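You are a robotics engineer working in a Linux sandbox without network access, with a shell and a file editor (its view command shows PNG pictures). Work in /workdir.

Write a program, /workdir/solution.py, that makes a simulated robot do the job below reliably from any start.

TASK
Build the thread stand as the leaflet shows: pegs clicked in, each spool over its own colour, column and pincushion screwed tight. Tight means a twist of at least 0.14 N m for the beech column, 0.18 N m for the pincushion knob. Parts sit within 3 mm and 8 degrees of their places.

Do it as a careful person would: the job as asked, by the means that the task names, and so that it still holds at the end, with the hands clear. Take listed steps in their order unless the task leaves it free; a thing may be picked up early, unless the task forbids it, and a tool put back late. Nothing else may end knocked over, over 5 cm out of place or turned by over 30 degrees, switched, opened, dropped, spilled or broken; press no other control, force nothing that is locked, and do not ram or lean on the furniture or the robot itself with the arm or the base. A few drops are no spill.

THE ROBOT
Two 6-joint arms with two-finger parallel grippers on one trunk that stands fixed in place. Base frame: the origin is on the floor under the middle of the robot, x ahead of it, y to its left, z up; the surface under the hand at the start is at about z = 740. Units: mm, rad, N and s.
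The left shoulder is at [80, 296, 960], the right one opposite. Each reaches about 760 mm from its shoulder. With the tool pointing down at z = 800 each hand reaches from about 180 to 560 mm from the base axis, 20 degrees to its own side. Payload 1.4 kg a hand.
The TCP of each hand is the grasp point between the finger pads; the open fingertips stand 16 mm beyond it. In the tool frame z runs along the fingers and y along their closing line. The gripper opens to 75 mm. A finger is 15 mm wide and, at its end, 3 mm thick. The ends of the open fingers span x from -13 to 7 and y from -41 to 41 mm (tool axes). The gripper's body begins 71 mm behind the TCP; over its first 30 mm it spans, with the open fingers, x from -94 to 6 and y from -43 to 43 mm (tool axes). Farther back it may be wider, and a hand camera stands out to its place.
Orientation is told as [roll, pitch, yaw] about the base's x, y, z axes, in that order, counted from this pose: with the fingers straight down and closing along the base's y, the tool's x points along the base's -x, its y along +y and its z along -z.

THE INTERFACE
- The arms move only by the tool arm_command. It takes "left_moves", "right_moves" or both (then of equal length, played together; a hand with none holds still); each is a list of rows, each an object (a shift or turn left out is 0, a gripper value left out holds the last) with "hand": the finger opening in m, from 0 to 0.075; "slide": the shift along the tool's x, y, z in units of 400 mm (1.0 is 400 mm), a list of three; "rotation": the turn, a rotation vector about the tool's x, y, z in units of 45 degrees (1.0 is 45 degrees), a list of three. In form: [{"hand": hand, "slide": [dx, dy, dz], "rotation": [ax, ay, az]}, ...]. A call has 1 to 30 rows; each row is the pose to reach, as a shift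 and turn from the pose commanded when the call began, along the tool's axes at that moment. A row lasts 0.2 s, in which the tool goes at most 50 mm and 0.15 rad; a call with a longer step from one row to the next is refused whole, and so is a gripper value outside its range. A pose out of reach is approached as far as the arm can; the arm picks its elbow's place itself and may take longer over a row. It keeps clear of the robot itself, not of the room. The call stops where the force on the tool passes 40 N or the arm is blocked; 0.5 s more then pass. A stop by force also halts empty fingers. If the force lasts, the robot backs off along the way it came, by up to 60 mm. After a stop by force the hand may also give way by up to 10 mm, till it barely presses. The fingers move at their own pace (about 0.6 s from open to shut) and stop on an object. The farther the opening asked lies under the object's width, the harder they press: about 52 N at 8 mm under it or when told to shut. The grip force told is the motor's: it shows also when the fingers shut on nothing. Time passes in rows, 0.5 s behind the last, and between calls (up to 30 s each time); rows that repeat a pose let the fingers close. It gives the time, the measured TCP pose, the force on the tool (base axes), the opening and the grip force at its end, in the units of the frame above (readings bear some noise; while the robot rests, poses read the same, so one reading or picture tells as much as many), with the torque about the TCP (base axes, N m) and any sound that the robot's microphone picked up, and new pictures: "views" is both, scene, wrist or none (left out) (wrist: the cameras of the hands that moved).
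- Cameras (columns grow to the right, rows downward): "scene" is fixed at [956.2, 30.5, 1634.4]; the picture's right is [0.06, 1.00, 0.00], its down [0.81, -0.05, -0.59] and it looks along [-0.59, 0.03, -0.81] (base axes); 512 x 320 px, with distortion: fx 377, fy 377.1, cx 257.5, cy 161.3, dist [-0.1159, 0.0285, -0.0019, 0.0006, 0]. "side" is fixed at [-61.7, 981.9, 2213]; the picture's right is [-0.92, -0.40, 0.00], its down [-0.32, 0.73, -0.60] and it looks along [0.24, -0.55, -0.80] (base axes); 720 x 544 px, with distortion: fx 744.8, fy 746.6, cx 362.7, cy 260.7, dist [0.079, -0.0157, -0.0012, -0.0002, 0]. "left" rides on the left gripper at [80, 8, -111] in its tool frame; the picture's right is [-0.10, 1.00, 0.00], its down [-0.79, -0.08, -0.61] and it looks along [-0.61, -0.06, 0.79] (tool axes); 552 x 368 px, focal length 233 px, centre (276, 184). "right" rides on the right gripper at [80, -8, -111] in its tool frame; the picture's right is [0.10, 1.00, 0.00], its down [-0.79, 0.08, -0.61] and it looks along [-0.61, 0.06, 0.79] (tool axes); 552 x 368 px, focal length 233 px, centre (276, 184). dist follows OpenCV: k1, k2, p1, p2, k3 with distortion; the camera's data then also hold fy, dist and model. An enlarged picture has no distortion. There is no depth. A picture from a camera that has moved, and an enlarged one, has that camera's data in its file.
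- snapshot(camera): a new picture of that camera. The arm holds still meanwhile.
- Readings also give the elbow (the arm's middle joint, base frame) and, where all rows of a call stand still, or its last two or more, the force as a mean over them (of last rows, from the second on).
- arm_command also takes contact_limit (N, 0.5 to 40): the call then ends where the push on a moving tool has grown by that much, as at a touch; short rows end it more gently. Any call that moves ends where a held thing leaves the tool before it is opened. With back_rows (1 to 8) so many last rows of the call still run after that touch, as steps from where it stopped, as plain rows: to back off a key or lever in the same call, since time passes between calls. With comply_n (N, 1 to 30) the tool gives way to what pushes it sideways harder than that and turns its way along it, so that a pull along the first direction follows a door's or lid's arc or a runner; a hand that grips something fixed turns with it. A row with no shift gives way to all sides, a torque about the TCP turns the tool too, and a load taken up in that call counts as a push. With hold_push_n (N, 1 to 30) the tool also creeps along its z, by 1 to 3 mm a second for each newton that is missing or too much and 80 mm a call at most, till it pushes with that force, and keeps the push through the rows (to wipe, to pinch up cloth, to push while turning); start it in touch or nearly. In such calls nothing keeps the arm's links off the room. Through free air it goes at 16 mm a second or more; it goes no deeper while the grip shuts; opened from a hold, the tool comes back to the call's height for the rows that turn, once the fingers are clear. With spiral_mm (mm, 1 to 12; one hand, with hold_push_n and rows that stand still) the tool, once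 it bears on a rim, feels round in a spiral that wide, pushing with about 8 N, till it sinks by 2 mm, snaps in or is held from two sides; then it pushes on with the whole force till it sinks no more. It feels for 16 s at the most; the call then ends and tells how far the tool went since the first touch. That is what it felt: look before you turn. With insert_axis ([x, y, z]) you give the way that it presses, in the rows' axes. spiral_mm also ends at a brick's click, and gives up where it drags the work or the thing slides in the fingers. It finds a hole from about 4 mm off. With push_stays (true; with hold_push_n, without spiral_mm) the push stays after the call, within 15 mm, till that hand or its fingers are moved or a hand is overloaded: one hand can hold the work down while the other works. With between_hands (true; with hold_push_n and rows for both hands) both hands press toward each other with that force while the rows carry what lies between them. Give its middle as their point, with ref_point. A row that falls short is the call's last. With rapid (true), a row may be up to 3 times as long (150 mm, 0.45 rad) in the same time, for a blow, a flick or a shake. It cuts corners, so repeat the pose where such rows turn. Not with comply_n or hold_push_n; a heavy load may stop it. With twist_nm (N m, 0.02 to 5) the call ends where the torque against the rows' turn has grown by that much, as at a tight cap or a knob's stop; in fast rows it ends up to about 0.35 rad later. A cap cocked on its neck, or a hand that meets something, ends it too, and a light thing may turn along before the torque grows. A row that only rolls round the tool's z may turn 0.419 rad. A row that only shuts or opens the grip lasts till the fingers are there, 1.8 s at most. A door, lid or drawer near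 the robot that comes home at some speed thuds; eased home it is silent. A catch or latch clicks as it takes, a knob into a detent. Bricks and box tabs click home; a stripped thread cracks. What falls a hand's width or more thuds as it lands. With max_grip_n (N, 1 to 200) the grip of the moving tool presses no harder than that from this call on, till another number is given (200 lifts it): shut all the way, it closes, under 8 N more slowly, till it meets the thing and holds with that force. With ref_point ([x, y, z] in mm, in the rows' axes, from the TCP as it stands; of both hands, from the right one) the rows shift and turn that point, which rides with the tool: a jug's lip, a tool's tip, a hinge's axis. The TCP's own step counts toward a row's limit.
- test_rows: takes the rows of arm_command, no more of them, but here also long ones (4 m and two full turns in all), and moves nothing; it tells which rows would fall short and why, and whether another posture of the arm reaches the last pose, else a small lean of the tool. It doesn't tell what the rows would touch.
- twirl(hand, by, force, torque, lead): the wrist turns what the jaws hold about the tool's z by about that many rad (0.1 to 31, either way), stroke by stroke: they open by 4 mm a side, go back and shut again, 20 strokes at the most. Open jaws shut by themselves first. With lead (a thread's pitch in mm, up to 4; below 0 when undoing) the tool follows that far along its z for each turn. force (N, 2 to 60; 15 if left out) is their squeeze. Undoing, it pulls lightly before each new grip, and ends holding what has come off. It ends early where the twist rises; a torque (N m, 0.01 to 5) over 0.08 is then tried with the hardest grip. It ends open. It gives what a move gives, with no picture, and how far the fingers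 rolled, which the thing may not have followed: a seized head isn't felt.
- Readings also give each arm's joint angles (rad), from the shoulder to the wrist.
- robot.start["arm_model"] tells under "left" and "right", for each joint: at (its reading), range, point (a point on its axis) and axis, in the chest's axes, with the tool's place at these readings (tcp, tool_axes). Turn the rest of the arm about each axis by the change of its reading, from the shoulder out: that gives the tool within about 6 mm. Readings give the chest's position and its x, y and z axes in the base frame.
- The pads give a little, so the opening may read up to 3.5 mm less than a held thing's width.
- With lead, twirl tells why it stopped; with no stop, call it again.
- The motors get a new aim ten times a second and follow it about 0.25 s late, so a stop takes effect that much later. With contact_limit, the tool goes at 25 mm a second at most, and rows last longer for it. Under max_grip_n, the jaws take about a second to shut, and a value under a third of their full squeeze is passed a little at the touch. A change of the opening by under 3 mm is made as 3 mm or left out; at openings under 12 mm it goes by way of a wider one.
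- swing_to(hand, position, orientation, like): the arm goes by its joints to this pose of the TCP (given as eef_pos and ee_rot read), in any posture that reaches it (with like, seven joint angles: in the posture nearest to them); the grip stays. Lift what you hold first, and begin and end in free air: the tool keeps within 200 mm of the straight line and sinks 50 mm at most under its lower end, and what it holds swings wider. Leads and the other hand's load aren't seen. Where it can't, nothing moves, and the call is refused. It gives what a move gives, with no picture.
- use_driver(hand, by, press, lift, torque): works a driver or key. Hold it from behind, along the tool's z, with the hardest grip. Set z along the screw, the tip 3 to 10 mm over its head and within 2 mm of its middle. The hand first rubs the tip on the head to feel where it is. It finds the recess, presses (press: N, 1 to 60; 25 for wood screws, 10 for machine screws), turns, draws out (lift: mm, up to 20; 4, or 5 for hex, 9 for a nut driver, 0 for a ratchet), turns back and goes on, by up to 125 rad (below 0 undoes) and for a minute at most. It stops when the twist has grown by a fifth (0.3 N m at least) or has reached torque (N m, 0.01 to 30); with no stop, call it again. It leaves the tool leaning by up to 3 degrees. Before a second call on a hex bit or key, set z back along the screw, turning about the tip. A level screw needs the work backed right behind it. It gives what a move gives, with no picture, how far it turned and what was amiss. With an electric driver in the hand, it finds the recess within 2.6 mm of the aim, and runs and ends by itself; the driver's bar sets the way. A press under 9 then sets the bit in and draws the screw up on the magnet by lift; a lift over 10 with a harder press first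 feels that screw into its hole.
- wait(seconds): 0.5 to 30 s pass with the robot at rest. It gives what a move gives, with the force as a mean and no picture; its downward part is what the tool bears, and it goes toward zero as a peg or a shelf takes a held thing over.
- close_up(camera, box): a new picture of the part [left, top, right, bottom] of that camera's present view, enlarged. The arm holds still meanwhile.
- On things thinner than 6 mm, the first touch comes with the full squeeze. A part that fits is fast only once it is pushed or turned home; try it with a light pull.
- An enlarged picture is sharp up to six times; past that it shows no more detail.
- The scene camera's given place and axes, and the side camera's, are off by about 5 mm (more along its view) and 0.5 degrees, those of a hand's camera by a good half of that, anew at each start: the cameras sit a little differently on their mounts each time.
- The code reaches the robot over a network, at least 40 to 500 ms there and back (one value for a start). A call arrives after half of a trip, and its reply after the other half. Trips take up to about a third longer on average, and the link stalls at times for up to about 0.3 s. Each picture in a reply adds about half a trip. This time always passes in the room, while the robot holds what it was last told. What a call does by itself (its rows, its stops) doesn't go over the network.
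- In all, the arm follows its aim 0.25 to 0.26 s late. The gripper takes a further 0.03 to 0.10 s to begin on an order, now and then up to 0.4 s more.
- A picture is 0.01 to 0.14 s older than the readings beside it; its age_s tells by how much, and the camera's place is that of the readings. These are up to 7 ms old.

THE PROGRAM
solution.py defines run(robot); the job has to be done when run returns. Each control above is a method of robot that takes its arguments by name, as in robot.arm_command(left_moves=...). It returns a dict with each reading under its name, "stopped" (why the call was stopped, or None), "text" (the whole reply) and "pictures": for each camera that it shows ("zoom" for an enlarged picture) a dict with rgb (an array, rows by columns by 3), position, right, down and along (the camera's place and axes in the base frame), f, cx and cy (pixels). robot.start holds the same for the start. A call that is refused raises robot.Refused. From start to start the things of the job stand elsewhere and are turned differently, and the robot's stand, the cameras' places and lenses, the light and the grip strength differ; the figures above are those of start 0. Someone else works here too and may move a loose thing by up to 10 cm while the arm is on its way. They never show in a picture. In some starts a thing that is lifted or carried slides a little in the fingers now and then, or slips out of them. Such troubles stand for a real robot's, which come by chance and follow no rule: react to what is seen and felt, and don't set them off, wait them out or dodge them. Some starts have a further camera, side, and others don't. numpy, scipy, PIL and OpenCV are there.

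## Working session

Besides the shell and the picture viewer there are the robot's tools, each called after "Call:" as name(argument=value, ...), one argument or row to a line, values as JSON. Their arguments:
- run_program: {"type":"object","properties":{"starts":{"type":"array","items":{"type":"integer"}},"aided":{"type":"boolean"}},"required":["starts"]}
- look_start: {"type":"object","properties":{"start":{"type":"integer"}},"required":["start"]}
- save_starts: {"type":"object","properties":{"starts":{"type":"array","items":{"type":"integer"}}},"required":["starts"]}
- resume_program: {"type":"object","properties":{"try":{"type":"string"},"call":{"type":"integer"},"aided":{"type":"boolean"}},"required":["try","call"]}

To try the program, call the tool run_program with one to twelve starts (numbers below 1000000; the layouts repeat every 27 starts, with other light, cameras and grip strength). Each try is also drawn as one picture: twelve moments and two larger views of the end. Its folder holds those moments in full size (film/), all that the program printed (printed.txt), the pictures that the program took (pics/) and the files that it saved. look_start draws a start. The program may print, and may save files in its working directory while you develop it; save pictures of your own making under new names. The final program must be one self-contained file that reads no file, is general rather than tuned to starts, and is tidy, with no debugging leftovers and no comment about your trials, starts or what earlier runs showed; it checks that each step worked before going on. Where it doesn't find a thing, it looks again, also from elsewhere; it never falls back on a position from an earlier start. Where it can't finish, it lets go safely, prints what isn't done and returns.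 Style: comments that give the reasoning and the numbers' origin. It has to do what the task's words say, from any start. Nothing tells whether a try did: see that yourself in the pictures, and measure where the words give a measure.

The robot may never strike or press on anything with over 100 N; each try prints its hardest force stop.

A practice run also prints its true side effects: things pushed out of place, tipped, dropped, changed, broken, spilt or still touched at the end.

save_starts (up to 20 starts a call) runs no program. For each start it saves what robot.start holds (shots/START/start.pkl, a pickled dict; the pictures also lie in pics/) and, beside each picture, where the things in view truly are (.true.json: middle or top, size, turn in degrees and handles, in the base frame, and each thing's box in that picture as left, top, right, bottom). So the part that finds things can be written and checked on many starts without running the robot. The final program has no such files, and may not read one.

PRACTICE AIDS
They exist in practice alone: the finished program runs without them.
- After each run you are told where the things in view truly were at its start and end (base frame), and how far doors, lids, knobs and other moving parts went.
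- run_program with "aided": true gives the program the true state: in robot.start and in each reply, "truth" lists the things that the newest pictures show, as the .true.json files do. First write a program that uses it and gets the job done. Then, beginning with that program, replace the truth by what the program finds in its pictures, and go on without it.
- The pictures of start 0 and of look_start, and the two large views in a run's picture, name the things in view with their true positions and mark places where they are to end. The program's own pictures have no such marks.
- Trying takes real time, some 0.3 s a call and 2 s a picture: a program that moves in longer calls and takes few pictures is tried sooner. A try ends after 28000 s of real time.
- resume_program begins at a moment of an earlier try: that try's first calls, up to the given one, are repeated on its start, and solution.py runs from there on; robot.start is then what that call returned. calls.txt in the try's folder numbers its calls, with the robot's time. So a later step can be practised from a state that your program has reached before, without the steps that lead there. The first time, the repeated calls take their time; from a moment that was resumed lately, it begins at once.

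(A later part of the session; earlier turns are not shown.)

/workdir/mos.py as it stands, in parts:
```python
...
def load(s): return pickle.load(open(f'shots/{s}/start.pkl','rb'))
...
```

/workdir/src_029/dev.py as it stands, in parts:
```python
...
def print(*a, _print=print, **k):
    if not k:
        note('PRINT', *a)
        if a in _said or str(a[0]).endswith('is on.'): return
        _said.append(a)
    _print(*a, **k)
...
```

```bash
cd /workdir && sed -n 400,418p runs/029_start25/notes.txt; awk '$1>=533 && $1<=559' runs/029_start25/plays.txt | cut -c1-220; awk '$1>=533 && $1<=559' runs/029_start25/texts.txt | cut -c1-260; echo; sed -n 400,414p runs/029_start2/notes.txt; sed -n 343,357p runs/029_start15/notes.txt; sed -n 315,330p runs/029_start3/notes.txt; sed -n 322,352p runs/029_start21/notes.txt
```

```text
   excess -0.3970520705701749
PRINT The red spool is on.
PLAN spool call 515 t=1137 real 2088 [(np.float64(6.0), 'right', 40)]
turn base 1.2
   strokes left [  20.   40. -100.]
     #169 base base sup 0.55 cov 0.75 [0.  0.8 0.6] [ 0.1  0.1 -0.1] T(506 52 760 y-78 t0)
   shut column 25.9
   piece 0 [-0.   0.6  0. ] [-0.5 -0.   4.9] z 823.5 F [ 8.2 -9.2 -0.6] Mz 0.95 w 25.6 lag [   9  -44   21  -40  -29 -102]
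   piece 1 [ 1.8 -0.  -0.1] [-0.3 -0.3  3.1] z 823.4 F [ 9.  -8.2 -2. ] Mz 0.63 w 25.4 lag [ 10 -44  19 -23 -32 -68]
   piece 2 [ 1.6  0.9 -0.3] [-0.5 -0.1  5.5] z 823.2 F [11.5 -9.5 -0.5] Mz 0.97 w 25.6 lag [   9  -42   15  -21  -44 -106]
   piece 3 [ 3.5  2.8 -0.6] [-0.4 -0.   5.9] z 822.9 F [-11.    3.4  -0.2] Mz 1.02 w 25.6 lag [   4   28  -19   28  -47 -107]
     #170 base base sup 0.25 cov 0.69 [-2.4  6.6 -0.3] [ 0.1  0.  -9. ] T(504 58 760 y-108 t0)
PRINT The base isn't where it was expected; looking for it.
     #171 find base sup 0.61 cov 1.00 [-3.7  6.5 -0.5] [ 0.2 -0.1 40.5] T(504 58 760 y-108 t0)
   orient [ 13.  84. 116. 115.  85.]
      new slots base True
PRINT Setback: the base has been found again.
SETBACK the base has been found again call 533 t=1187 real 2174
PLAN spool call 533 t=1187 real 2174 [(np.float64(6.8), 'right', 40)]
534 l glide travel 30 -514.1 355.7 1256.2 1206.6 -5.5 91.7 | -16.1 660.1 -661.4 241.1 333.8 1371.4 | -15.2 657.9 -643.9 232.8 331.1 1371.1 | 8.3 -4.6 1.8
536 l glide line 18 -529.3 1013.7 612.3 1439.4 325.6 1462.8 | -1.8 -8.0 325.6 -322.7 2.0 1.5 | -1.1 -54.8 287.2 -226.0 0.2 -1.0 | 4.7 -3.7 12.8
537 l relax shut 2 -530.4 958.8 899.5 1213.4 325.8 1461.8 | 0.0 0.0 0.0 0.0 0.0 0.0 | -0.5 -2.0 1.4 -5.2 1.0 1.4 | 6.0 -4.5 3.0
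538 l relax shut 4 -531.0 956.8 900.9 1208.2 326.7 1463.3 | 0.0 0.0 0.0 0.0 0.0 0.0 | 1.5 -1.0 0.2 -25.7 -3.4 1.4 | 1.0 -0.8 -0.4
539 l relax recover 2 -529.4 955.8 901.1 1182.5 323.4 1464.7 | 0.0 0.0 0.0 0.0 0.0 0.0 | 0.1 0.1 0.2 2.1 0.5 -0.8 | -3.3 2.2 -0.2
540 l relax withdraw 4 -529.3 955.9 901.3 1184.6 323.9 1463.9 | 0.0 0.0 0.0 0.0 0.0 0.0 | -0.2 0.2 -0.7 -0.1 -0.0 1.9 | 3.3 -1.9 0.5
541 l glide line 12 -529.5 956.1 900.6 1184.5 323.8 1465.8 | 1.1 34.6 -284.7 248.1 0.7 -1.2 | 0.5 37.4 -282.3 243.7 -0.4 -2.6 | 1.5 -1.2 0.2
542 l glide travel 10 -528.9 993.5 618.3 1428.1 323.4 1463.2 | -0.7 40.4 -58.5 35.9 5.1 -0.5 | -1.0 67.8 -59.2 38.0 6.6 1.8 | 12.3 -7.9 1.5
544 l glide line 17 -530.0 1061.3 559.1 1466.1 330.0 1465.1 | -1.1 -57.6 382.6 -351.3 -2.3 -0.7 | 1.6 -106.2 346.7 -254.2 0.8 -1.8 | 4.7 -3.9 12.3
545 l relax shut 2 -528.4 955.1 905.8 1211.9 330.8 1463.3 | 0.0 0.0 0.0 0.0 0.0 0.0 | -0.1 -2.0 2.5 -6.7 -1.4 0.6 | 2.7 -2.4 2.1
546 l relax shut 4 -528.4 953.1 908.3 1205.3 329.4 1463.8 | 0.0 0.0 0.0 0.0 0.0 0.0 | -0.2 -0.1 -0.3 -26.1 -4.9 3.2 | -5.2 2.3 0.2
547 l relax recover 2 -528.7 953.0 908.0 1179.1 324.6 1467.0 | 0.0 0.0 0.0 0.0 0.0 0.0 | -1.2 -0.3 -0.1 0.9 2.4 -0.4 | 2.0 -1.9 -0.4
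548 l relax withdraw 4 -529.9 952.7 907.9 1180.1 327.0 1466.6 | 0.0 0.0 0.0 0.0 0.0 0.0 | 1.1 0.0 0.0 -0.3 -1.2 0.2 | 1.4 -0.9 0.5
549 l glide line 12 -528.9 952.7 907.9 1179.7 325.7 1466.8 | 1.0 32.4 -280.9 246.6 0.8 -1.2 | 0.1 43.6 -285.0 261.9 0.2 -0.6 | 6.9 -4.5 1.9
550 l glide travel 10 -528.8 996.3 622.9 1441.7 325.9 1466.2 | -1.0 33.9 -55.6 18.7 2.8 -3.4 | 0.7 53.8 -61.4 10.5 -0.8 1.5 | 5.8 -2.7 0.3
552 l glide line 18 -528.1 1050.1 561.5 1452.2 325.1 1467.7 | -2.2 -45.3 378.8 -337.4 2.6 -4.2 | -3.1 -41.1 380.7 -336.8 -0.3 -7.6 | 1.4 -0.1 0.2
553 l relax shut 4 -531.2 1009.1 942.2 1115.5 324.8 1460.0 | 0.0 0.0 0.0 0.0 0.0 0.0 | 0.0 -0.5 -0.6 -4.4 1.8 1.8 | 1.0 -0.4 0.7
554 l bear_along turning 7 -531.2 1008.6 941.6 1111.1 326.7 1461.8 | 3.3 -103.2 147.1 -184.2 -51.5 -325.2 | 2.1 -62.6 120.1 -135.9 -27.4 -222.1 | 11.9 -8.8 -0.4
555 l bear_along turning 7 -529.1 946.0 1061.6 975.2 299.2 1239.8 | 19.0 -90.3 123.8 -180.4 -84.0 -405.9 | 11.8 -49.4 95.2 -130.0 -57.6 -302.8 | 13.2 -9.9 0.4
556 l relax leave 2 -517.3 896.6 1156.8 845.2 241.6 937.0 | 0.0 0.0 0.0 0.0 0.0 0.0 | 0.4 -1.4 5.2 -9.1 -0.2 -8.7 | -0.6 -1.0 0.2
557 l relax leave 4 -516.9 895.2 1162.0 836.0 241.4 928.3 | 0.0 0.0 0.0 0.0 0.0 0.0 | -1.2 0.2 -0.1 1.9 0.0 3.3 | -4.9 2.4 -0.2
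558 l glide line 16 -518.1 895.3 1161.9 838.0 241.5 931.6 | 0.6 -43.3 -254.4 297.5 -0.1 -0.6 | 1.1 -38.8 -264.0 303.8 -1.3 -3.5 | 3.2 -2.7 2.0
533 2170.9 close_up [] t=None None | 
534 2181.4 arm_command [30] t=1197.2 None | 
535 2182.3 close_up [] t=None None | 
536 2190.6 arm_command [18] t=1202.7 None | 
537 2193.7 arm_command [2] t=1204.0 None | 
538 2198.8 arm_command [4] t=1205.7 None | 
539 2203.8 arm_command [2] t=1207.0 None | 
540 2207.1 arm_command [4] t=1208.7 None | 
541 2210.6 arm_command [12] t=1212.2 None | 
542 2214.4 arm_command [10] t=1215.7 None | 
543 2215.1 close_up [] t=None None | 
544 2223.1 arm_command [17] t=1221.0 None | 
545 2226.1 arm_command [2] t=1222.3 None | 
546 2231.1 arm_command [4] t=1224.0 None | 
547 2235.3 arm_command [2] t=1225.3 None | 
548 2238.5 arm_command [4] t=1227.0 None | 
549 2242.2 arm_command [12] t=1230.3 None | 
550 2246.0 arm_command [10] t=1233.8 None | 
551 2246.8 close_up [] t=None None | 
552 2251.4 arm_command [18] t=1239.3 None | 
553 2255.4 arm_command [4] t=1241.0 None | 
554 2265.3 arm_command [7] t=1243.3 None | 
555 2274.8 arm_command [7] t=1245.6 None | 
556 2279.8 arm_command [2] t=1246.9 None | 
557 2283.3 arm_command [4] t=1248.6 None | 
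558 2286.9 arm_command [16] t=1252.9 None | 
559 2287.7 close_up [] t=None None | 

PLAN spool call 544 t=1054 real 2011 [(np.float64(6.0), 'right', 40)]
turn base 0.6
   strokes right [ 30.  80. -10.]
     #173 base base sup 0.55 cov 0.70 [ 1.9 -2.5  0.7] [-0. -0. -0.] T(526 9 760 y-103 t0)
     #174 base base sup 0.55 cov 0.72 [-0.8  0.4  0.3] [-0.1  0.  -0.1] T(526 9 760 y-103 t0)
   shut column 25.3
   piece 0 [1.  0.6 0.5] [ 0.3 -0.4  1.5] z 827.7 F [14.5  7.5 -0.2] Mz 0.35 w 25.5 lag [  8 -41  15 -16 -33 -38]
   piece 1 [ 1.4 -0.3  0.2] [-0.  -0.3  2.8] z 827.4 F [13.7  7.3 -1.3] Mz 0.54 w 25.6 lag [ 11 -44  19 -20 -43 -60]
     #175 base base sup 0.19 cov 0.71 [ 3.   1.1 -3.2] [-1.9  1.6  8. ] T(526 8 760 y-103 t0)
PRINT The base isn't where it was expected; looking for it.
     #176 find base sup 0.57 cov 1.00 [ 0.3  1.2 -0.6] [ 0.  -0.1 35.9] T(526 8 760 y-103 t0)
   orient [ 12.  84. 117. 117.  86.]
      new slots base True
PRINT Setback: the base has been found again.
SETBACK the base has been found again call 561 t=1091 real 2065
PLAN spool call 445 t=1028 real 1860 []
turn base 0.8999999999999999
   strokes left [  10.    60.9 -110.9]
     #138 base base sup 0.61 cov 0.87 [1.9 0.7 0.6] [-0.  -0.3  0.2] T(466 104 760 y129 t0)
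   shut column 25.5
   piece 0 [ 1.1  0.5 -0.1] [-0.   0.   2.2] z 823.3 F [ 3.5 -2.   2.3] Mz 0.33 w 25.5 lag [ -3  -4  28 -36 -23 -51]
   piece 1 [ 1.2 -0.3  0. ] [-0.6  0.3  3.7] z 823.4 F [11.2 -5.9  0.4] Mz 0.56 w 25.8 lag [-12 -34  29 -39 -16 -75]
   piece 2 [ 4.6 -0.5 -0.1] [-0.8 -0.6  4.7] z 823.3 F [11.4 -6.6  0. ] Mz 0.70 w 25.5 lag [-14 -32  25 -21 -24 -88]
     #139 base base sup 0.27 cov 0.86 [-1.3 -0.6 -0.3] [ 0.1  0.1 -8.9] T(466 104 760 y129 t0)
PRINT The base isn't where it was expected; looking for it.
     #140 find base sup 0.55 cov 1.00 [-1.2 -2.7  0.1] [  0.    0.1 -20.8] T(466 104 760 y129 t0)
   orient [ 86.  17.  87. 119. 118.]
      new slots base True
PRINT Setback: the base has been found again.
SETBACK the base has been found again call 461 t=1076 real 1928
SETBACK the yellow spool can't be put on as it is held call 427 t=844 real 1901
PLAN spool call 428 t=849 real 1909 []
turn base 0.3
   strokes left [  30.   30. -100.]
     #124 base base sup 0.64 cov 0.65 [-0.1  0.1 -0. ] [-0.2 -0.1 -0.2] T(497 3 760 y45 t0)
     #125 base base sup 0.66 cov 0.65 [-1.2  0.1 -0.3] [-0.  -0.  -0.1] T(497 3 760 y45 t0)
   shut column 25.7
   piece 0 [-7.2  4.5 -0.1] [-0.1  1.1  4.3] z 821.2 F [  8.8 -12.2   2.4] Mz 1.04 w 25.7 lag [ 13 -28  11 -71 -32 -95]
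     #126 base base sup 0.64 cov 0.66 [-4.3  4.9  0.5] [-0.1  0.   4.7] T(490 6 760 y33 t0)
      new slots base True
PLAN spool call 441 t=878 real 1979 [(np.float64(3.0), 'right', None)]
     #127 held yellow spool sup 0.53 cov 0.84 [ 0. -0.  0.] [ 0.  0. -0.] T(270 -463 970 y-118 t39)
     #128 held yellow spool sup 0.57 cov 0.84 [ 0.1 -0.  -0.2] [ 0.3 -0.1  0.3] T(553 27 871 y3 t3)
     #129 base base sup 0.57 cov 0.48 [-3.5 -2.  -0.8] [-0.1  0.1  0.1] T(490 6 760 y33 t0)
     #130 inspect peg sup 0.57 cov 1.00 [-0.3 -1.8  1.9] [-0.7  0.4 -6.5] T(550 22 798 y-171 t0)
   line_up aside 3.0 tilt 0.9 height 20.8
   shut spool 27.8
     #126 held green spool sup 0.62 cov 0.84 [-0.6 -0.   0.2] [-2.5 -0.4 -3.1] T(479 -376 794 y84 t1)
PRINT Setback: the green spool can't be put on as it is held.
SETBACK the green spool can't be put on as it is held call 429 t=974 real 1797
PLAN spool call 430 t=980 real 1807 []
turn base 0.6
   strokes left [ 30.  20. -90.]
     #127 base base sup 0.65 cov 0.68 [-1.5  0.5  0.5] [-0.1 -0.2 -0.8] T(508 -3 760 y-14 t0)
     #128 base base sup 0.65 cov 0.69 [0.3 0.  0.1] [-0.2 -0.1  0. ] T(508 -3 760 y-14 t0)
   shut column 25.8
   piece 0 [-3.4  0.1 -0.1] [-0.8  0.3  3.9] z 823.0 F [  5.1 -10.5  -0.8] Mz 0.90 w 25.8 lag [ 11 -40  20 -49 -36 -87]
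   piece 1 [-5.   1.5 -0.4] [-0.3  1.1  4.5] z 822.7 F [  9.4 -10.3   0.8] Mz 0.97 w 25.9 lag [ 12 -41  24 -60 -47 -94]
     #129 base base sup 0.25 cov 0.73 [6.6 9.7 0.1] [ 0.2 -0.   7.3] T(503 -1 760 y-32 t0)
PRINT The base isn't where it was expected; looking for it.
     #130 find base sup 0.70 cov 1.00 [-4.9  1.9 -0.2] [-0.1 -0.1 19.4] T(503 -1 760 y-32 t0)
   orient [ 11.  83. 115. 114.  84.]
      new slots base True
PRINT Setback: the base has been found again.
SETBACK the base has been found again call 447 t=1022 real 1909
PLAN spool call 447 t=1022 real 1909 []
turn base 0.3
   strokes left [  30.   30. -100.]
     #131 base base sup 0.69 cov 0.58 [-0.1 -1.2  0.3] [-0.1 -0.2 -0.4] T(503 -1 760 y-32 t0)
     #132 base base sup 0.71 cov 0.55 [-0.5  0.2  0.4] [-0.   0.1 -0.1] T(503 -1 760 y-32 t0)
   shut column 25.9
   piece 0 [-6.7  0.7 -0.1] [-0.4  0.6  3.3] z 822.0 F [  9.  -12.7   1. ] Mz 1.00 w 25.9 lag [ 16 -34  15 -59 -31 -86]
     #133 base base sup 0.66 cov 0.63 [-6.1  0.9  0.2] [-0.  -0.1  6.5] T(497 -1 760 y-41 t0)
      new slots base True
PLAN spool call 459 t=1052 real 1972 [(np.float64(2.3), 'right', None)]
     #134 held green spool sup 0.62 cov 0.83 [-0.1  0.1  0.1] [-2.8  0.1 -3.4] T(281 -462 962 y38 t40)
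     #135 held green spool sup 0.59 cov 0.83 [-0.  0. -0.] [-0.  0.  0.] T(560 16 876 y148 t2)
```

```bash
cd /workdir && cat > t1.py <<'E'
import pickle,sys
def read(run):
    f=open(f'runs/{run}/views.pkl','rb'); out=[]
    try:
        while True: out.append(pickle.load(f))
    except Exception: pass
    return out
for run,lo in (('029_start2',170),('029_start15',136),('029_start25',167),('029_start21',125)):
    V=read(run)[1:]
    print(run)
    for v in V:
        if lo<=v['n']<lo+22:
            print(v['n'],v['call'],v['tag'],[(t['name'][:14],round(t['yaw'],1),[round(c,1) for c in t['centre']]) for t in v['truth'] if 'column' in t['name'] or 'base' in t['name']])
E
python3 t1.py; grep "piece" runs/029_start2/notes.txt | tail -36 | cut -c1-150; grep "piece" runs/029_start15/notes.txt | tail -48 | cut -c1-150 | head -24; grep -n "Kind(" src/p3_parts.py; sed -n '/^class Kind/,/^class Thing/p' src/p3_parts.py
```

```text
029_start2
170 539 base [('thread stand b', -103.0, [526.0, 9.0, 760.0]), ('beech column', -132.0, [526.0, 9.0, 818.0])]
171 543 base [('thread stand b', -103.0, [526.0, 9.0, 760.0]), ('beech column', -132.0, [526.0, 9.0, 818.0])]
172 544 inspect [('thread stand b', -103.0, [526.0, 9.0, 760.0]), ('beech column', -132.0, [526.0, 9.0, 818.0])]
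173 546 base [('thread stand b', -103.0, [526.0, 9.0, 760.0]), ('beech column', -132.0, [526.0, 9.0, 818.0])]
174 548 base [('thread stand b', -103.0, [526.0, 9.0, 760.0]), ('beech column', -132.0, [526.0, 9.0, 818.0])]
175 558 base [('thread stand b', -103.0, [526.0, 8.0, 760.0]), ('beech column', -133.0, [526.0, 8.0, 818.0])]
176 561 find [('thread stand b', -103.0, [526.0, 8.0, 760.0]), ('beech column', -133.0, [526.0, 8.0, 818.0])]
177 564 base [('thread stand b', -103.0, [526.0, 8.0, 760.0]), ('beech column', -133.0, [526.0, 8.0, 818.0])]
178 566 base [('thread stand b', -103.0, [526.0, 8.0, 760.0]), ('beech column', -133.0, [526.0, 8.0, 818.0])]
179 569 find [('thread stand b', -103.0, [526.0, 8.0, 760.0]), ('beech column', -133.0, [526.0, 8.0, 818.0])]
180 572 base [('thread stand b', -103.0, [526.0, 8.0, 760.0]), ('beech column', -133.0, [526.0, 8.0, 818.0])]
181 580 base [('thread stand b', -103.0, [526.0, 8.0, 760.0]), ('beech column', -133.0, [526.0, 8.0, 818.0])]
182 583 find [('thread stand b', -103.0, [526.0, 8.0, 760.0]), ('beech column', -133.0, [526.0, 8.0, 818.0])]
183 586 base [('thread stand b', -103.0, [526.0, 8.0, 760.0]), ('beech column', -133.0, [526.0, 8.0, 818.0])]
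184 588 base [('thread stand b', -103.0, [526.0, 8.0, 760.0]), ('beech column', -133.0, [526.0, 8.0, 818.0])]
185 596 base [('thread stand b', -104.0, [526.0, 8.0, 760.0]), ('beech column', -134.0, [526.0, 8.0, 818.0])]
186 599 find [('thread stand b', -104.0, [526.0, 8.0, 760.0]), ('beech column', -134.0, [526.0, 8.0, 818.0])]
187 602 base [('thread stand b', -104.0, [526.0, 8.0, 760.0]), ('beech column', -134.0, [526.0, 8.0, 818.0])]
188 611 base [('thread stand b', -105.0, [525.0, 7.0, 760.0]), ('beech column', -134.0, [525.0, 7.0, 818.0])]
189 614 find [('thread stand b', -105.0, [525.0, 7.0, 760.0]), ('beech column', -134.0, [525.0, 7.0, 818.0])]
190 617 base [('thread stand b', -105.0, [525.0, 7.0, 760.0]), ('beech column', -134.0, [525.0, 7.0, 818.0])]
191 626 base [('thread stand b', -105.0, [525.0, 7.0, 760.0]), ('beech column', -135.0, [525.0, 7.0, 818.0])]
029_start15
136 444 base [('thread stand b', 129.0, [466.0, 104.0, 760.0]), ('beech column', -128.0, [466.0, 104.0, 818.0])]
137 445 inspect [('thread stand b', 129.0, [466.0, 104.0, 760.0]), ('beech column', -128.0, [466.0, 104.0, 818.0])]
138 449 base [('thread stand b', 129.0, [466.0, 104.0, 760.0]), ('beech column', -128.0, [466.0, 104.0, 818.0])]
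139 458 base [('thread stand b', 129.0, [466.0, 104.0, 760.0]), ('beech column', -128.0, [466.0, 104.0, 818.0])]
140 461 find [('thread stand b', 129.0, [466.0, 104.0, 760.0]), ('beech column', -128.0, [466.0, 104.0, 818.0])]
141 464 base [('thread stand b', 129.0, [466.0, 104.0, 760.0]), ('beech column', -128.0, [466.0, 104.0, 818.0])]
142 473 base [('thread stand b', 128.0, [467.0, 104.0, 760.0]), ('beech column', -129.0, [467.0, 104.0, 818.0])]
143 476 find [('thread stand b', 128.0, [467.0, 104.0, 760.0]), ('beech column', -129.0, [467.0, 104.0, 818.0])]
144 479 base [('thread stand b', 128.0, [467.0, 104.0, 760.0]), ('beech column', -129.0, [467.0, 104.0, 818.0])]
145 488 base [('thread stand b', 127.0, [467.0, 104.0, 760.0]), ('beech column', -130.0, [467.0, 104.0, 818.0])]
146 491 find [('thread stand b', 127.0, [467.0, 104.0, 760.0]), ('beech column', -130.0, [467.0, 104.0, 818.0])]
147 494 base [('thread stand b', 127.0, [467.0, 104.0, 760.0]), ('beech column', -130.0, [467.0, 104.0, 818.0])]
148 503 base [('thread stand b', 127.0, [467.0, 104.0, 760.0]), ('beech column', -130.0, [467.0, 104.0, 818.0])]
149 506 find [('thread stand b', 127.0, [467.0, 104.0, 760.0]), ('beech column', -130.0, [467.0, 104.0, 818.0])]
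150 510 base [('thread stand b', 127.0, [467.0, 104.0, 760.0]), ('beech column', -130.0, [467.0, 104.0, 818.0])]
151 519 base [('thread stand b', 127.0, [467.0, 104.0, 760.0]), ('beech column', -130.0, [467.0, 104.0, 818.0])]
152 522 find [('thread stand b', 127.0, [467.0, 104.0, 760.0]), ('beech column', -130.0, [467.0, 104.0, 818.0])]
153 525 base [('thread stand b', 127.0, [467.0, 104.0, 760.0]), ('beech column', -130.0, [467.0, 104.0, 818.0])]
154 534 base [('thread stand b', 123.0, [467.0, 104.0, 760.0]), ('beech column', -134.0, [467.0, 104.0, 818.0])]
155 537 find [('thread stand b', 123.0, [467.0, 104.0, 760.0]), ('beech column', -134.0, [467.0, 104.0, 818.0])]
156 541 base [('thread stand b', 123.0, [467.0, 104.0, 760.0]), ('beech column', -134.0, [467.0, 104.0, 818.0])]
157 550 base [('thread stand b', 123.0, [467.0, 104.0, 760.0]), ('beech column', -134.0, [467.0, 104.0, 818.0])]
029_start25
167 514 base [('thread stand b', -78.0, [506.0, 52.0, 760.0]), ('beech column', -136.0, [506.0, 52.0, 818.0])]
168 515 inspect [('thread stand b', -78.0, [506.0, 52.0, 760.0]), ('beech column', -136.0, [506.0, 52.0, 818.0])]
169 520 base [('thread stand b', -78.0, [506.0, 52.0, 760.0]), ('beech column', -136.0, [506.0, 52.0, 818.0])]
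170 530 base [('thread stand b', -108.0, [504.0, 58.0, 760.0]), ('beech column', -165.0, [504.0, 58.0, 818.0])]
171 533 find [('thread stand b', -108.0, [504.0, 58.0, 760.0]), ('beech column', -165.0, [504.0, 58.0, 818.0])]
172 535 base [('thread stand b', -108.0, [504.0, 58.0, 760.0]), ('beech column', -165.0, [504.0, 58.0, 818.0])]
173 543 base [('thread stand b', -108.0, [504.0, 58.0, 760.0]), ('beech column', -165.0, [504.0, 58.0, 818.0])]
174 551 base [('thread stand b', -108.0, [504.0, 58.0, 760.0]), ('beech column', -165.0, [504.0, 58.0, 818.0])]
175 559 base [('thread stand b', -133.0, [504.0, 59.0, 760.0]), ('beech column', 169.0, [504.0, 59.0, 818.0])]
176 562 spot [('thread stand b', -133.0, [504.0, 59.0, 760.0]), ('beech column', 169.0, [504.0, 59.0, 818.0])]
177 564 spot [('thread stand b', -133.0, [504.0, 59.0, 760.0]), ('beech column', 169.0, [504.0, 59.0, 818.0])]
178 566 spot [('thread stand b', -133.0, [504.0, 59.0, 760.0]), ('beech column', 169.0, [504.0, 59.0, 818.0])]
179 570 held [('thread stand b', -133.0, [504.0, 59.0, 760.0]), ('beech column', 169.0, [504.0, 59.0, 818.0])]
180 572 held [('thread stand b', -133.0, [504.0, 59.0, 760.0]), ('beech column', 169.0, [504.0, 59.0, 818.0])]
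181 573 base [('thread stand b', -133.0, [504.0, 59.0, 760.0]), ('beech column', 169.0, [504.0, 59.0, 818.0])]
182 574 inspect [('thread stand b', -133.0, [504.0, 59.0, 760.0]), ('beech column', 169.0, [504.0, 59.0, 818.0])]
183 576 held [('thread stand b', -133.0, [504.0, 59.0, 760.0]), ('beech column', 169.0, [504.0, 59.0, 818.0])]
184 577 base [('thread stand b', -133.0, [504.0, 59.0, 760.0]), ('beech column', 169.0, [504.0, 59.0, 818.0])]
185 578 inspect [('thread stand b', -133.0, [504.0, 59.0, 760.0]), ('beech column', 169.0, [504.0, 59.0, 818.0])]
186 587 held [('thread stand b', -133.0, [504.0, 59.0, 760.0]), ('beech column', 169.0, [504.0, 59.0, 818.0])]
187 588 base [('thread stand b', -133.0, [504.0, 59.0, 760.0]), ('beech column', 169.0, [504.0, 59.0, 818.0])]
188 589 inspect [('thread stand b', -133.0, [504.0, 59.0, 760.0]), ('beech column', 169.0, [504.0, 59.0, 818.0])]
029_start21
125 425 spot [('thread stand b', -14.0, [508.0, -3.0, 760.0]), ('beech column', -132.0, [508.0, -3.0, 818.0])]
126 429 held [('thread stand b', -14.0, [508.0, -3.0, 760.0]), ('beech column', -132.0, [508.0, -3.0, 818.0])]
127 434 base [('thread stand b', -14.0, [508.0, -3.0, 760.0]), ('beech column', -132.0, [508.0, -3.0, 818.0])]
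128 436 base [('thread stand b', -14.0, [508.0, -3.0, 760.0]), ('beech column', -132.0, [508.0, -3.0, 818.0])]
129 444 base [('thread stand b', -32.0, [503.0, -1.0, 760.0]), ('beech column', -150.0, [503.0, -1.0, 818.0])]
130 447 find [('thread stand b', -32.0, [503.0, -1.0, 760.0]), ('beech column', -150.0, [503.0, -1.0, 818.0])]
131 449 base [('thread stand b', -32.0, [503.0, -1.0, 760.0]), ('beech column', -150.0, [503.0, -1.0, 818.0])]
132 451 base [('thread stand b', -32.0, [503.0, -1.0, 760.0]), ('beech column', -150.0, [503.0, -1.0, 818.0])]
133 459 base [('thread stand b', -41.0, [497.0, -1.0, 760.0]), ('beech column', -159.0, [497.0, -1.0, 818.0])]
134 462 held [('thread stand b', -41.0, [497.0, -1.0, 760.0]), ('beech column', -159.0, [497.0, -1.0, 818.0])]
135 465 held [('thread stand b', -41.0, [497.0, -1.0, 760.0]), ('beech column', -159.0, [497.0, -1.0, 818.0])]
136 466 base [('thread stand b', -41.0, [497.0, -1.0, 760.0]), ('beech column', -159.0, [497.0, -1.0, 818.0])]
137 467 inspect [('thread stand b', -41.0, [497.0, -1.0, 760.0]), ('beech column', -159.0, [497.0, -1.0, 818.0])]
138 469 held [('thread stand b', -41.0, [497.0, -1.0, 760.0]), ('beech column', -159.0, [497.0, -1.0, 818.0])]
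139 470 base [('thread stand b', -41.0, [497.0, -1.0, 760.0]), ('beech column', -159.0, [497.0, -1.0, 818.0])]
140 471 inspect [('thread stand b', -41.0, [497.0, -1.0, 760.0]), ('beech column', -159.0, [497.0, -1.0, 818.0])]
141 477 base [('thread stand b', -41.0, [497.0, -1.0, 760.0]), ('beech column', -159.0, [497.0, -1.0, 818.0])]
142 482 base [('thread stand b', -41.0, [497.0, -1.0, 760.0]), ('beech column', -159.0, [497.0, -1.0, 818.0])]
143 483 inspect [('thread stand b', -41.0, [497.0, -1.0, 760.0]), ('beech column', -159.0, [497.0, -1.0, 818.0])]
144 485 spot [('thread stand b', -41.0, [497.0, -1.0, 760.0]), ('beech column', -159.0, [497.0, -1.0, 818.0])]
145 487 spot [('thread stand b', -41.0, [497.0, -1.0, 760.0]), ('beech column', -159.0, [497.0, -1.0, 818.0])]
146 490 held [('thread stand b', -41.0, [497.0, -1.0, 760.0]), ('beech column', -159.0, [497.0, -1.0, 818.0])]
   piece 1 [-0.3 -1.4 -0.1] [-0.2  0.2  0.2] z 824.8 F [-12.    6.    8.3] Mz 0.17 w 25.6 lag [ 14  75  25  74 -12 -21]
   piece 2 [-1.8 -0.5 -0.4] [-0.   0.2  0.6] z 824.5 F [-14.5   4.    6.7] Mz 0.17 w 25.6 lag [ 15  85   5  64   5 -28]
   piece 0 [ 1.2 -0.9  0.1] [-0.4 -0.3  0.7] z 819.3 F [ 8.5 -8.6  5.5] Mz 0.19 w 25.6 lag [ 13   9  48  41 -38 -27]
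   piece 1 [ 0.5 -1.  -0.2] [-0.3 -0.   0.5] z 818.9 F [-11.3   5.2   7.6] Mz 0.22 w 25.6 lag [ 13  77  17  83 -13 -24]
   piece 2 [-1.1 -0.9 -0.4] [0.1 0.2 0.8] z 818.7 F [-13.8   5.9   7.1] Mz 0.17 w 25.6 lag [ 16  80  12  61   2 -31]
   piece 0 [ 0.6 -1.4  0.4] [-0.7 -0.4  0.7] z 819.8 F [ 9.6 -8.9  4.9] Mz 0.20 w 25.8 lag [ 13  15  38  50 -35 -29]
   piece 1 [-0.5 -1.3 -0.1] [-0.4  0.1  0.4] z 819.3 F [-11.6   4.7   7.1] Mz 0.21 w 25.8 lag [ 14  78  15  82 -11 -24]
   piece 2 [-1.9 -0.6 -0.5] [0.1 0.4 0.5] z 818.9 F [-10.9   3.9   7.9] Mz 0.17 w 25.8 lag [ 15  78  14  55   4 -25]
   piece 0 [ 0.7 -0.4 -0. ] [-0.3 -0.3  1.2] z 820.5 F [ 8.7 -8.2  5.8] Mz 0.26 w 25.5 lag [ 14  10  47  38 -42 -35]
   piece 1 [ 1.1 -1.7 -0.4] [-0.3  0.   3.2] z 820.1 F [-10.6   3.2   8.4] Mz 0.68 w 25.8 lag [ 17  76  16  84 -37 -70]
   piece 0 [1.  0.6 0.5] [ 0.3 -0.4  1.5] z 827.7 F [14.5  7.5 -0.2] Mz 0.35 w 25.5 lag [  8 -41  15 -16 -33 -38]
   piece 1 [ 1.4 -0.3  0.2] [-0.  -0.3  2.8] z 827.4 F [13.7  7.3 -1.3] Mz 0.54 w 25.6 lag [ 11 -44  19 -20 -43 -60]
   piece 0 [1.7 1.9 0.1] [ 0.3 -0.6  1.9] z 818.3 F [16.   7.4 -1.1] Mz 0.51 w 25.5 lag [ 10 -40  19 -17 -35 -48]
   piece 1 [ 3.6  1.9 -0.1] [ 0.2 -1.   2.6] z 818.1 F [13.4  7.2 -1.6] Mz 0.51 w 25.8 lag [ 12 -41  17  -7 -39 -61]
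   piece 0 [1.6 0.3 0.2] [ 0.1 -0.5  2. ] z 825.1 F [15.   7.7 -0.6] Mz 0.45 w 25.5 lag [ 13 -40  20 -20 -36 -54]
   piece 1 [3.6 0.4 0.1] [-0.1 -0.9  2.1] z 825.0 F [15.6  7.5 -0.2] Mz 0.58 w 25.6 lag [ 14 -39  15  -6 -33 -57]
   piece 0 [0.9 1.2 0.3] [ 0.4 -0.7  2.2] z 816.4 F [15.3  7.1 -0.1] Mz 0.47 w 25.5 lag [ 12 -32  10 -10 -40 -53]
   piece 1 [ 2.7  1.5 -0. ] [ 0.1 -1.   3. ] z 816.1 F [14.9  6.5  1. ] Mz 0.68 w 25.6 lag [ 12 -36  16  -6 -42 -68]
   piece 0 [1.5 0.4 0.2] [-0.  -0.5  1.9] z 819.6 F [15.5  6.8  0.8] Mz 0.50 w 25.5 lag [ 12 -39  22 -16 -32 -50]
   piece 1 [ 3.7  0.4 -0.3] [-0.2 -0.9  2.6] z 819.1 F [14.   6.8 -0.7] Mz 0.61 w 25.6 lag [ 14 -42  23  -7 -36 -63]
   piece 0 [ 1.3  1.6 -0. ] [ 0.5 -0.5  2.2] z 816.9 F [15.3  6.4 -0.2] Mz 0.53 w 25.5 lag [ 11 -38  13 -14 -38 -49]
   piece 1 [ 3.8  2.6 -0.1] [ 0.4 -0.9  3.2] z 816.8 F [14.8  7.  -1.8] Mz 0.65 w 25.6 lag [ 13 -42  18  -6 -45 -66]
   piece 0 [0.7 1.1 0. ] [ 0.1 -0.7  2.7] z 821.3 F [16.2  7.1 -0.1] Mz 0.51 w 25.6 lag [ 11 -35  14 -19 -36 -61]
   piece 1 [3.6 1.6 0.1] [ 0.3 -1.   3.3] z 821.3 F [14.6  7.9 -0.6] Mz 0.66 w 25.6 lag [ 15 -37  14  -4 -44 -70]
   piece 0 [ 1.2  0.6 -0.1] [ 0.3 -0.6  2.3] z 819.1 F [15.9  6.4 -0.2] Mz 0.48 w 25.6 lag [ 14 -34  15 -14 -38 -54]
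   piece 1 [ 3.6  1.6 -0. ] [-0.1 -1.2  2.9] z 819.2 F [14.3  6.2 -1.1] Mz 0.62 w 25.6 lag [ 12 -37  18  -4 -35 -65]
   piece 0 [1.3 1.7 0.2] [-0.  -0.7  2.4] z 823.4 F [15.2  6.3  0.3] Mz 0.43 w 25.6 lag [ 11 -41  25 -22 -34 -57]
   piece 1 [3.5 2.2 0.2] [-0.1 -0.9  3.2] z 823.4 F [14.3  7.3 -1.6] Mz 0.68 w 25.5 lag [ 13 -46  31 -16 -42 -71]
   piece 0 [1.  2.9 0.2] [ 0.6 -0.7  1.9] z 814.7 F [15.2  7.7 -0.8] Mz 0.47 w 25.6 lag [ 10 -39  14 -15 -38 -46]
   piece 1 [3.9 3.9 0.1] [ 0.4 -1.5  3.3] z 814.6 F [15.2  7.6 -1.9] Mz 0.69 w 25.6 lag [ 11 -42  15  -1 -43 -72]
   piece 0 [1.2 1.2 0.1] [-0.1 -0.8  2.7] z 819.9 F [14.   6.   0.1] Mz 0.49 w 25.6 lag [  8 -40  22 -29 -31 -62]
   piece 1 [3.4 2.2 0. ] [-0.1 -1.1  2.9] z 819.8 F [14.5  6.  -0.7] Mz 0.61 w 25.5 lag [  9 -43  24 -17 -33 -65]
   piece 0 [ 1.6 -0.8  0.3] [-0.  -0.3  1.5] z 828.4 F [14.6  6.8  0. ] Mz 0.31 w 25.6 lag [ 10 -40  23 -30 -28 -41]
   piece 1 [ 2.4 -0.7  0.2] [-0.  -0.7  3.5] z 828.3 F [12.5  6.5 -0.7] Mz 0.68 w 25.5 lag [ 13 -38  16 -19 -45 -75]
   piece 0 [ 1.4 -0.   0.3] [ 0.2 -0.6  1.4] z 827.9 F [14.2  6.9  0.7] Mz 0.37 w 25.6 lag [ 10 -32  10 -13 -29 -39]
   piece 1 [2.8 0.5 0.3] [-0.1 -0.7  3.5] z 827.9 F [15.2  5.9 -0.3] Mz 0.76 w 25.5 lag [ 13 -41  27 -22 -47 -74]
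   piece 3 [ 0.6  0.3 -0.7] [-0.3 -0.   0.7] z 820.3 F [ 7.3 -2.5  5. ] Mz 0.11 w 25.5 lag [-15   8  34  37 -24 -23]
   piece 4 [ 0.3  0.5 -0.8] [0.1 0.3 0.6] z 820.3 F [-11.3   7.4   2.6] Mz 0.11 w 25.5 lag [-14  33   7  23 -29 -22]
   piece 5 [-0.1  0.7 -0.2] [0.4 0.4 0.4] z 820.9 F [-10.5   5.7   6.3] Mz 0.10 w 25.5 lag [-12  59  11  16 -34 -20]
   piece 0 [-0.3  0.8  0.1] [0.2 0.3 0.6] z 822.0 F [-4.6  4.   5.1] Mz 0.10 w 25.5 lag [-13  37  27 -39 -15 -24]
   piece 1 [-0.9  1.3 -0.4] [0.2 0.2 1.6] z 821.5 F [ 7.3 -2.   4.8] Mz 0.33 w 25.5 lag [-14   8  34 -33 -22 -39]
   piece 2 [-1.7  2.1 -0.4] [-0.1  0.7  2.3] z 821.6 F [ 3.7 -0.9  7.8] Mz 0.39 w 25.5 lag [-18  40  36 -37 -21 -49]
   piece 0 [ 1.1  0.5 -0.1] [-0.   0.   2.2] z 823.3 F [ 3.5 -2.   2.3] Mz 0.33 w 25.5 lag [ -3  -4  28 -36 -23 -51]
   piece 1 [ 1.2 -0.3  0. ] [-0.6  0.3  3.7] z 823.4 F [11.2 -5.9  0.4] Mz 0.56 w 25.8 lag [-12 -34  29 -39 -16 -75]
   piece 2 [ 4.6 -0.5 -0.1] [-0.8 -0.6  4.7] z 823.3 F [11.4 -6.6  0. ] Mz 0.70 w 25.5 lag [-14 -32  25 -21 -24 -88]
   piece 0 [-1.  -1.3  0. ] [-0.1  0.3  2. ] z 820.4 F [-1.5  0.2 -0.5] Mz 0.41 w 25.5 lag [  2  -2   3 -42 -21 -53]
   piece 1 [-0.2 -0.3  0.1] [-0.4  0.4  3.5] z 820.5 F [ 4.5 -1.8  2.2] Mz 0.57 w 25.8 lag [-11  -3  32 -45 -18 -73]
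   piece 2 [ 3.5  0.7 -0.2] [-0.6 -0.5  4.4] z 820.2 F [13.6 -5.8 -0.7] Mz 0.66 w 25.5 lag [-15 -37  25 -25 -26 -84]
   piece 0 [-0.2 -0.7  0.1] [-0.3  0.2  2.3] z 823.0 F [-2.9  0.1  0.1] Mz 0.44 w 25.8 lag [ -1  -1   2 -41 -18 -53]
   piece 1 [ 0.8 -0.4  0.2] [-0.4  0.1  3.8] z 823.1 F [ 9.6 -4.1  4.3] Mz 0.60 w 25.5 lag [-13  -1  29 -41 -21 -78]
   piece 2 [4.1 0.3 0.2] [-0.5 -0.5  4.3] z 823.1 F [ 5.7 -2.4  1.9] Mz 0.60 w 25.5 lag [-17  -2  31 -30 -27 -82]
   piece 0 [-0.7 -0.7 -0. ] [-0.4  0.4  2.6] z 820.5 F [ 3.7 -2.1  2.7] Mz 0.40 w 25.8 lag [ -2  -3  25 -41 -15 -58]
   piece 1 [ 1.   0.4 -0.1] [-0.5  0.2  3.6] z 820.4 F [12.9 -6.  -0.2] Mz 0.61 w 25.5 lag [-17 -40  24 -36 -17 -71]
   piece 2 [ 4.   0.4 -0.3] [-0.4 -0.5  4. ] z 820.3 F [ 6.8 -2.1  2.7] Mz 0.65 w 25.5 lag [-17  -4  27 -26 -28 -76]
   piece 0 [ 1.9  2.  -0.2] [ 0.4 -0.3  2.6] z 824.8 F [ 2.  -1.7  0.1] Mz 0.45 w 25.5 lag [ -3  -2   2 -28 -31 -55]
   piece 1 [ 4.4  2.6 -0. ] [-0.  -0.6  3.9] z 825.0 F [ 7.2 -2.3  2.9] Mz 0.57 w 25.5 lag [-21  -2  20 -23 -30 -70]
   piece 2 [ 5.9  1.1 -0.2] [ 0.1 -1.2  4. ] z 824.9 F [-0.5  1.3 -1.2] Mz 0.63 w 25.5 lag [-17  -2  -9 -13 -40 -75]
   piece 0 [-1.  -0.5 -0. ] [-0.5  0.5  2.5] z 823.2 F [ 3.2 -2.1  0.6] Mz 0.48 w 25.8 lag [ -3  -1   1 -38 -13 -53]
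   piece 1 [ 0.5  0.  -0.1] [-0.3  0.2  4.3] z 823.2 F [-4.6  2.5 -0.8] Mz 0.70 w 25.5 lag [-17  -1   2 -38 -22 -83]
   piece 2 [ 2.3 -0.1  0. ] [ 0.  -0.5  3.1] z 823.2 F [-1.7  1.8  0.4] Mz 0.50 w 25.5 lag [-14  -1   2 -26 -32 -62]
202:BASE = Kind("base", Shape((89.8, -22.4, -4.2, "b"), (86, -4.2, -0.4, "t"),
206:COLUMN = Kind("column", Shape((13.5, 0, 8, "bs"), (13.5, 8, 62.6, "bs"), (13.5, 62.6, 70.6, "bts"),
209:PEG = Kind("peg", Shape((4, 0, 11.1, ""), (8.92, 11.1, 18.7, "bfs"), (4, 18.7, 64, "s"), (2.43, 64, 67.2, "tf")),
211:SPOOL = Kind("spool", Shape((14.95, 0, 3, "bt"), (14.48, 5.8, 37, "bs"), (14.95, 37, 39, "b"),
214:SHELF = Kind("shelf", Shape((47, 0, 6.9, "bt"), (11, 6.9, 22, "bts"), (3.8, 22, 22, "t"))
217:BOBBIN = Kind("bobbin", Shape((10.47, 0, 1.05, "bt"), (9.85, 1.05, 11.05, "s"), (10.47, 11.05, 11.45, "b"),
221:CUSHION = Kind("pincushion", Shape((12, 0, 3.7, ""), (20, 3.7, 17.8, "bts"), (19, 17.8, 24.7, "b"), (19.4, 21.7, 38.7, "d")),
class Kind:
    """What is the same for all things of one sort."""

    def __init__(self, name, shape, count, width=0.0, hold=0.0, lead=0.0, drop=0.0, twist=0.0,
                 foot=743.0, sides=0, band=None, reversible=False):
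        self.name, self.shape, self.count = name, shape, count
        self.width, self.hold = width, hold      # across where it is gripped; how high the pads take it
        self.lead, self.drop = lead, drop        # how high over its seat it meets its pin, and is let go
        self.reach = shape.top - hold + 19       # how far the fingers go down round it
        self.twist = twist                       # what counts as tight, if it is screwed on
        self.foot = foot                         # the height in the room at which it stands
        self.sides = sides                       # in how many positions it looks alike; 0 for round things
        self.band = band                         # radius, bottom and top of its coloured part
        self.reversible = reversible             # either end may be up

    def least_turn(self, angle):
        """The least turn that looks the same on it as this one."""
        return np.angle(np.exp(1j * self.sides * angle)) / max(self.sides, 1)

    def attitudes(self, tilts):
        """Its poses on the ground at the origin, tilted by these angles towards all sides."""
        spins = about(Z, np.arange(0, 2 * np.pi / self.sides, 0.5) if self.sides else np.zeros(1))
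        poses = []
        for tilt in tilts:
            ways = np.arange(0, 2 * np.pi if tilt else 0.1, np.pi / (6 if self.shape.top < 30 else 12))
            if self.reversible and tilt == np.pi / 2:
                ways = ways[ways < np.pi - 0.01]
            if self is PEG and tilt == np.pi / 2:
                tilt += np.arctan((9 - 3.5) / 48)            # a peg lies on its collar and its tip
            pose = about(Y, tilt) @ shift(-self.shape.top / 2 * Z)
            pose[2, 3] -= carry(pose, self.shape.rims())[:, 2].min()
            poses.extend((about(Z, ways)[:, None] @ pose @ spins).reshape(-1, 4, 4))
        return np.array(poses)


class Thing:
```

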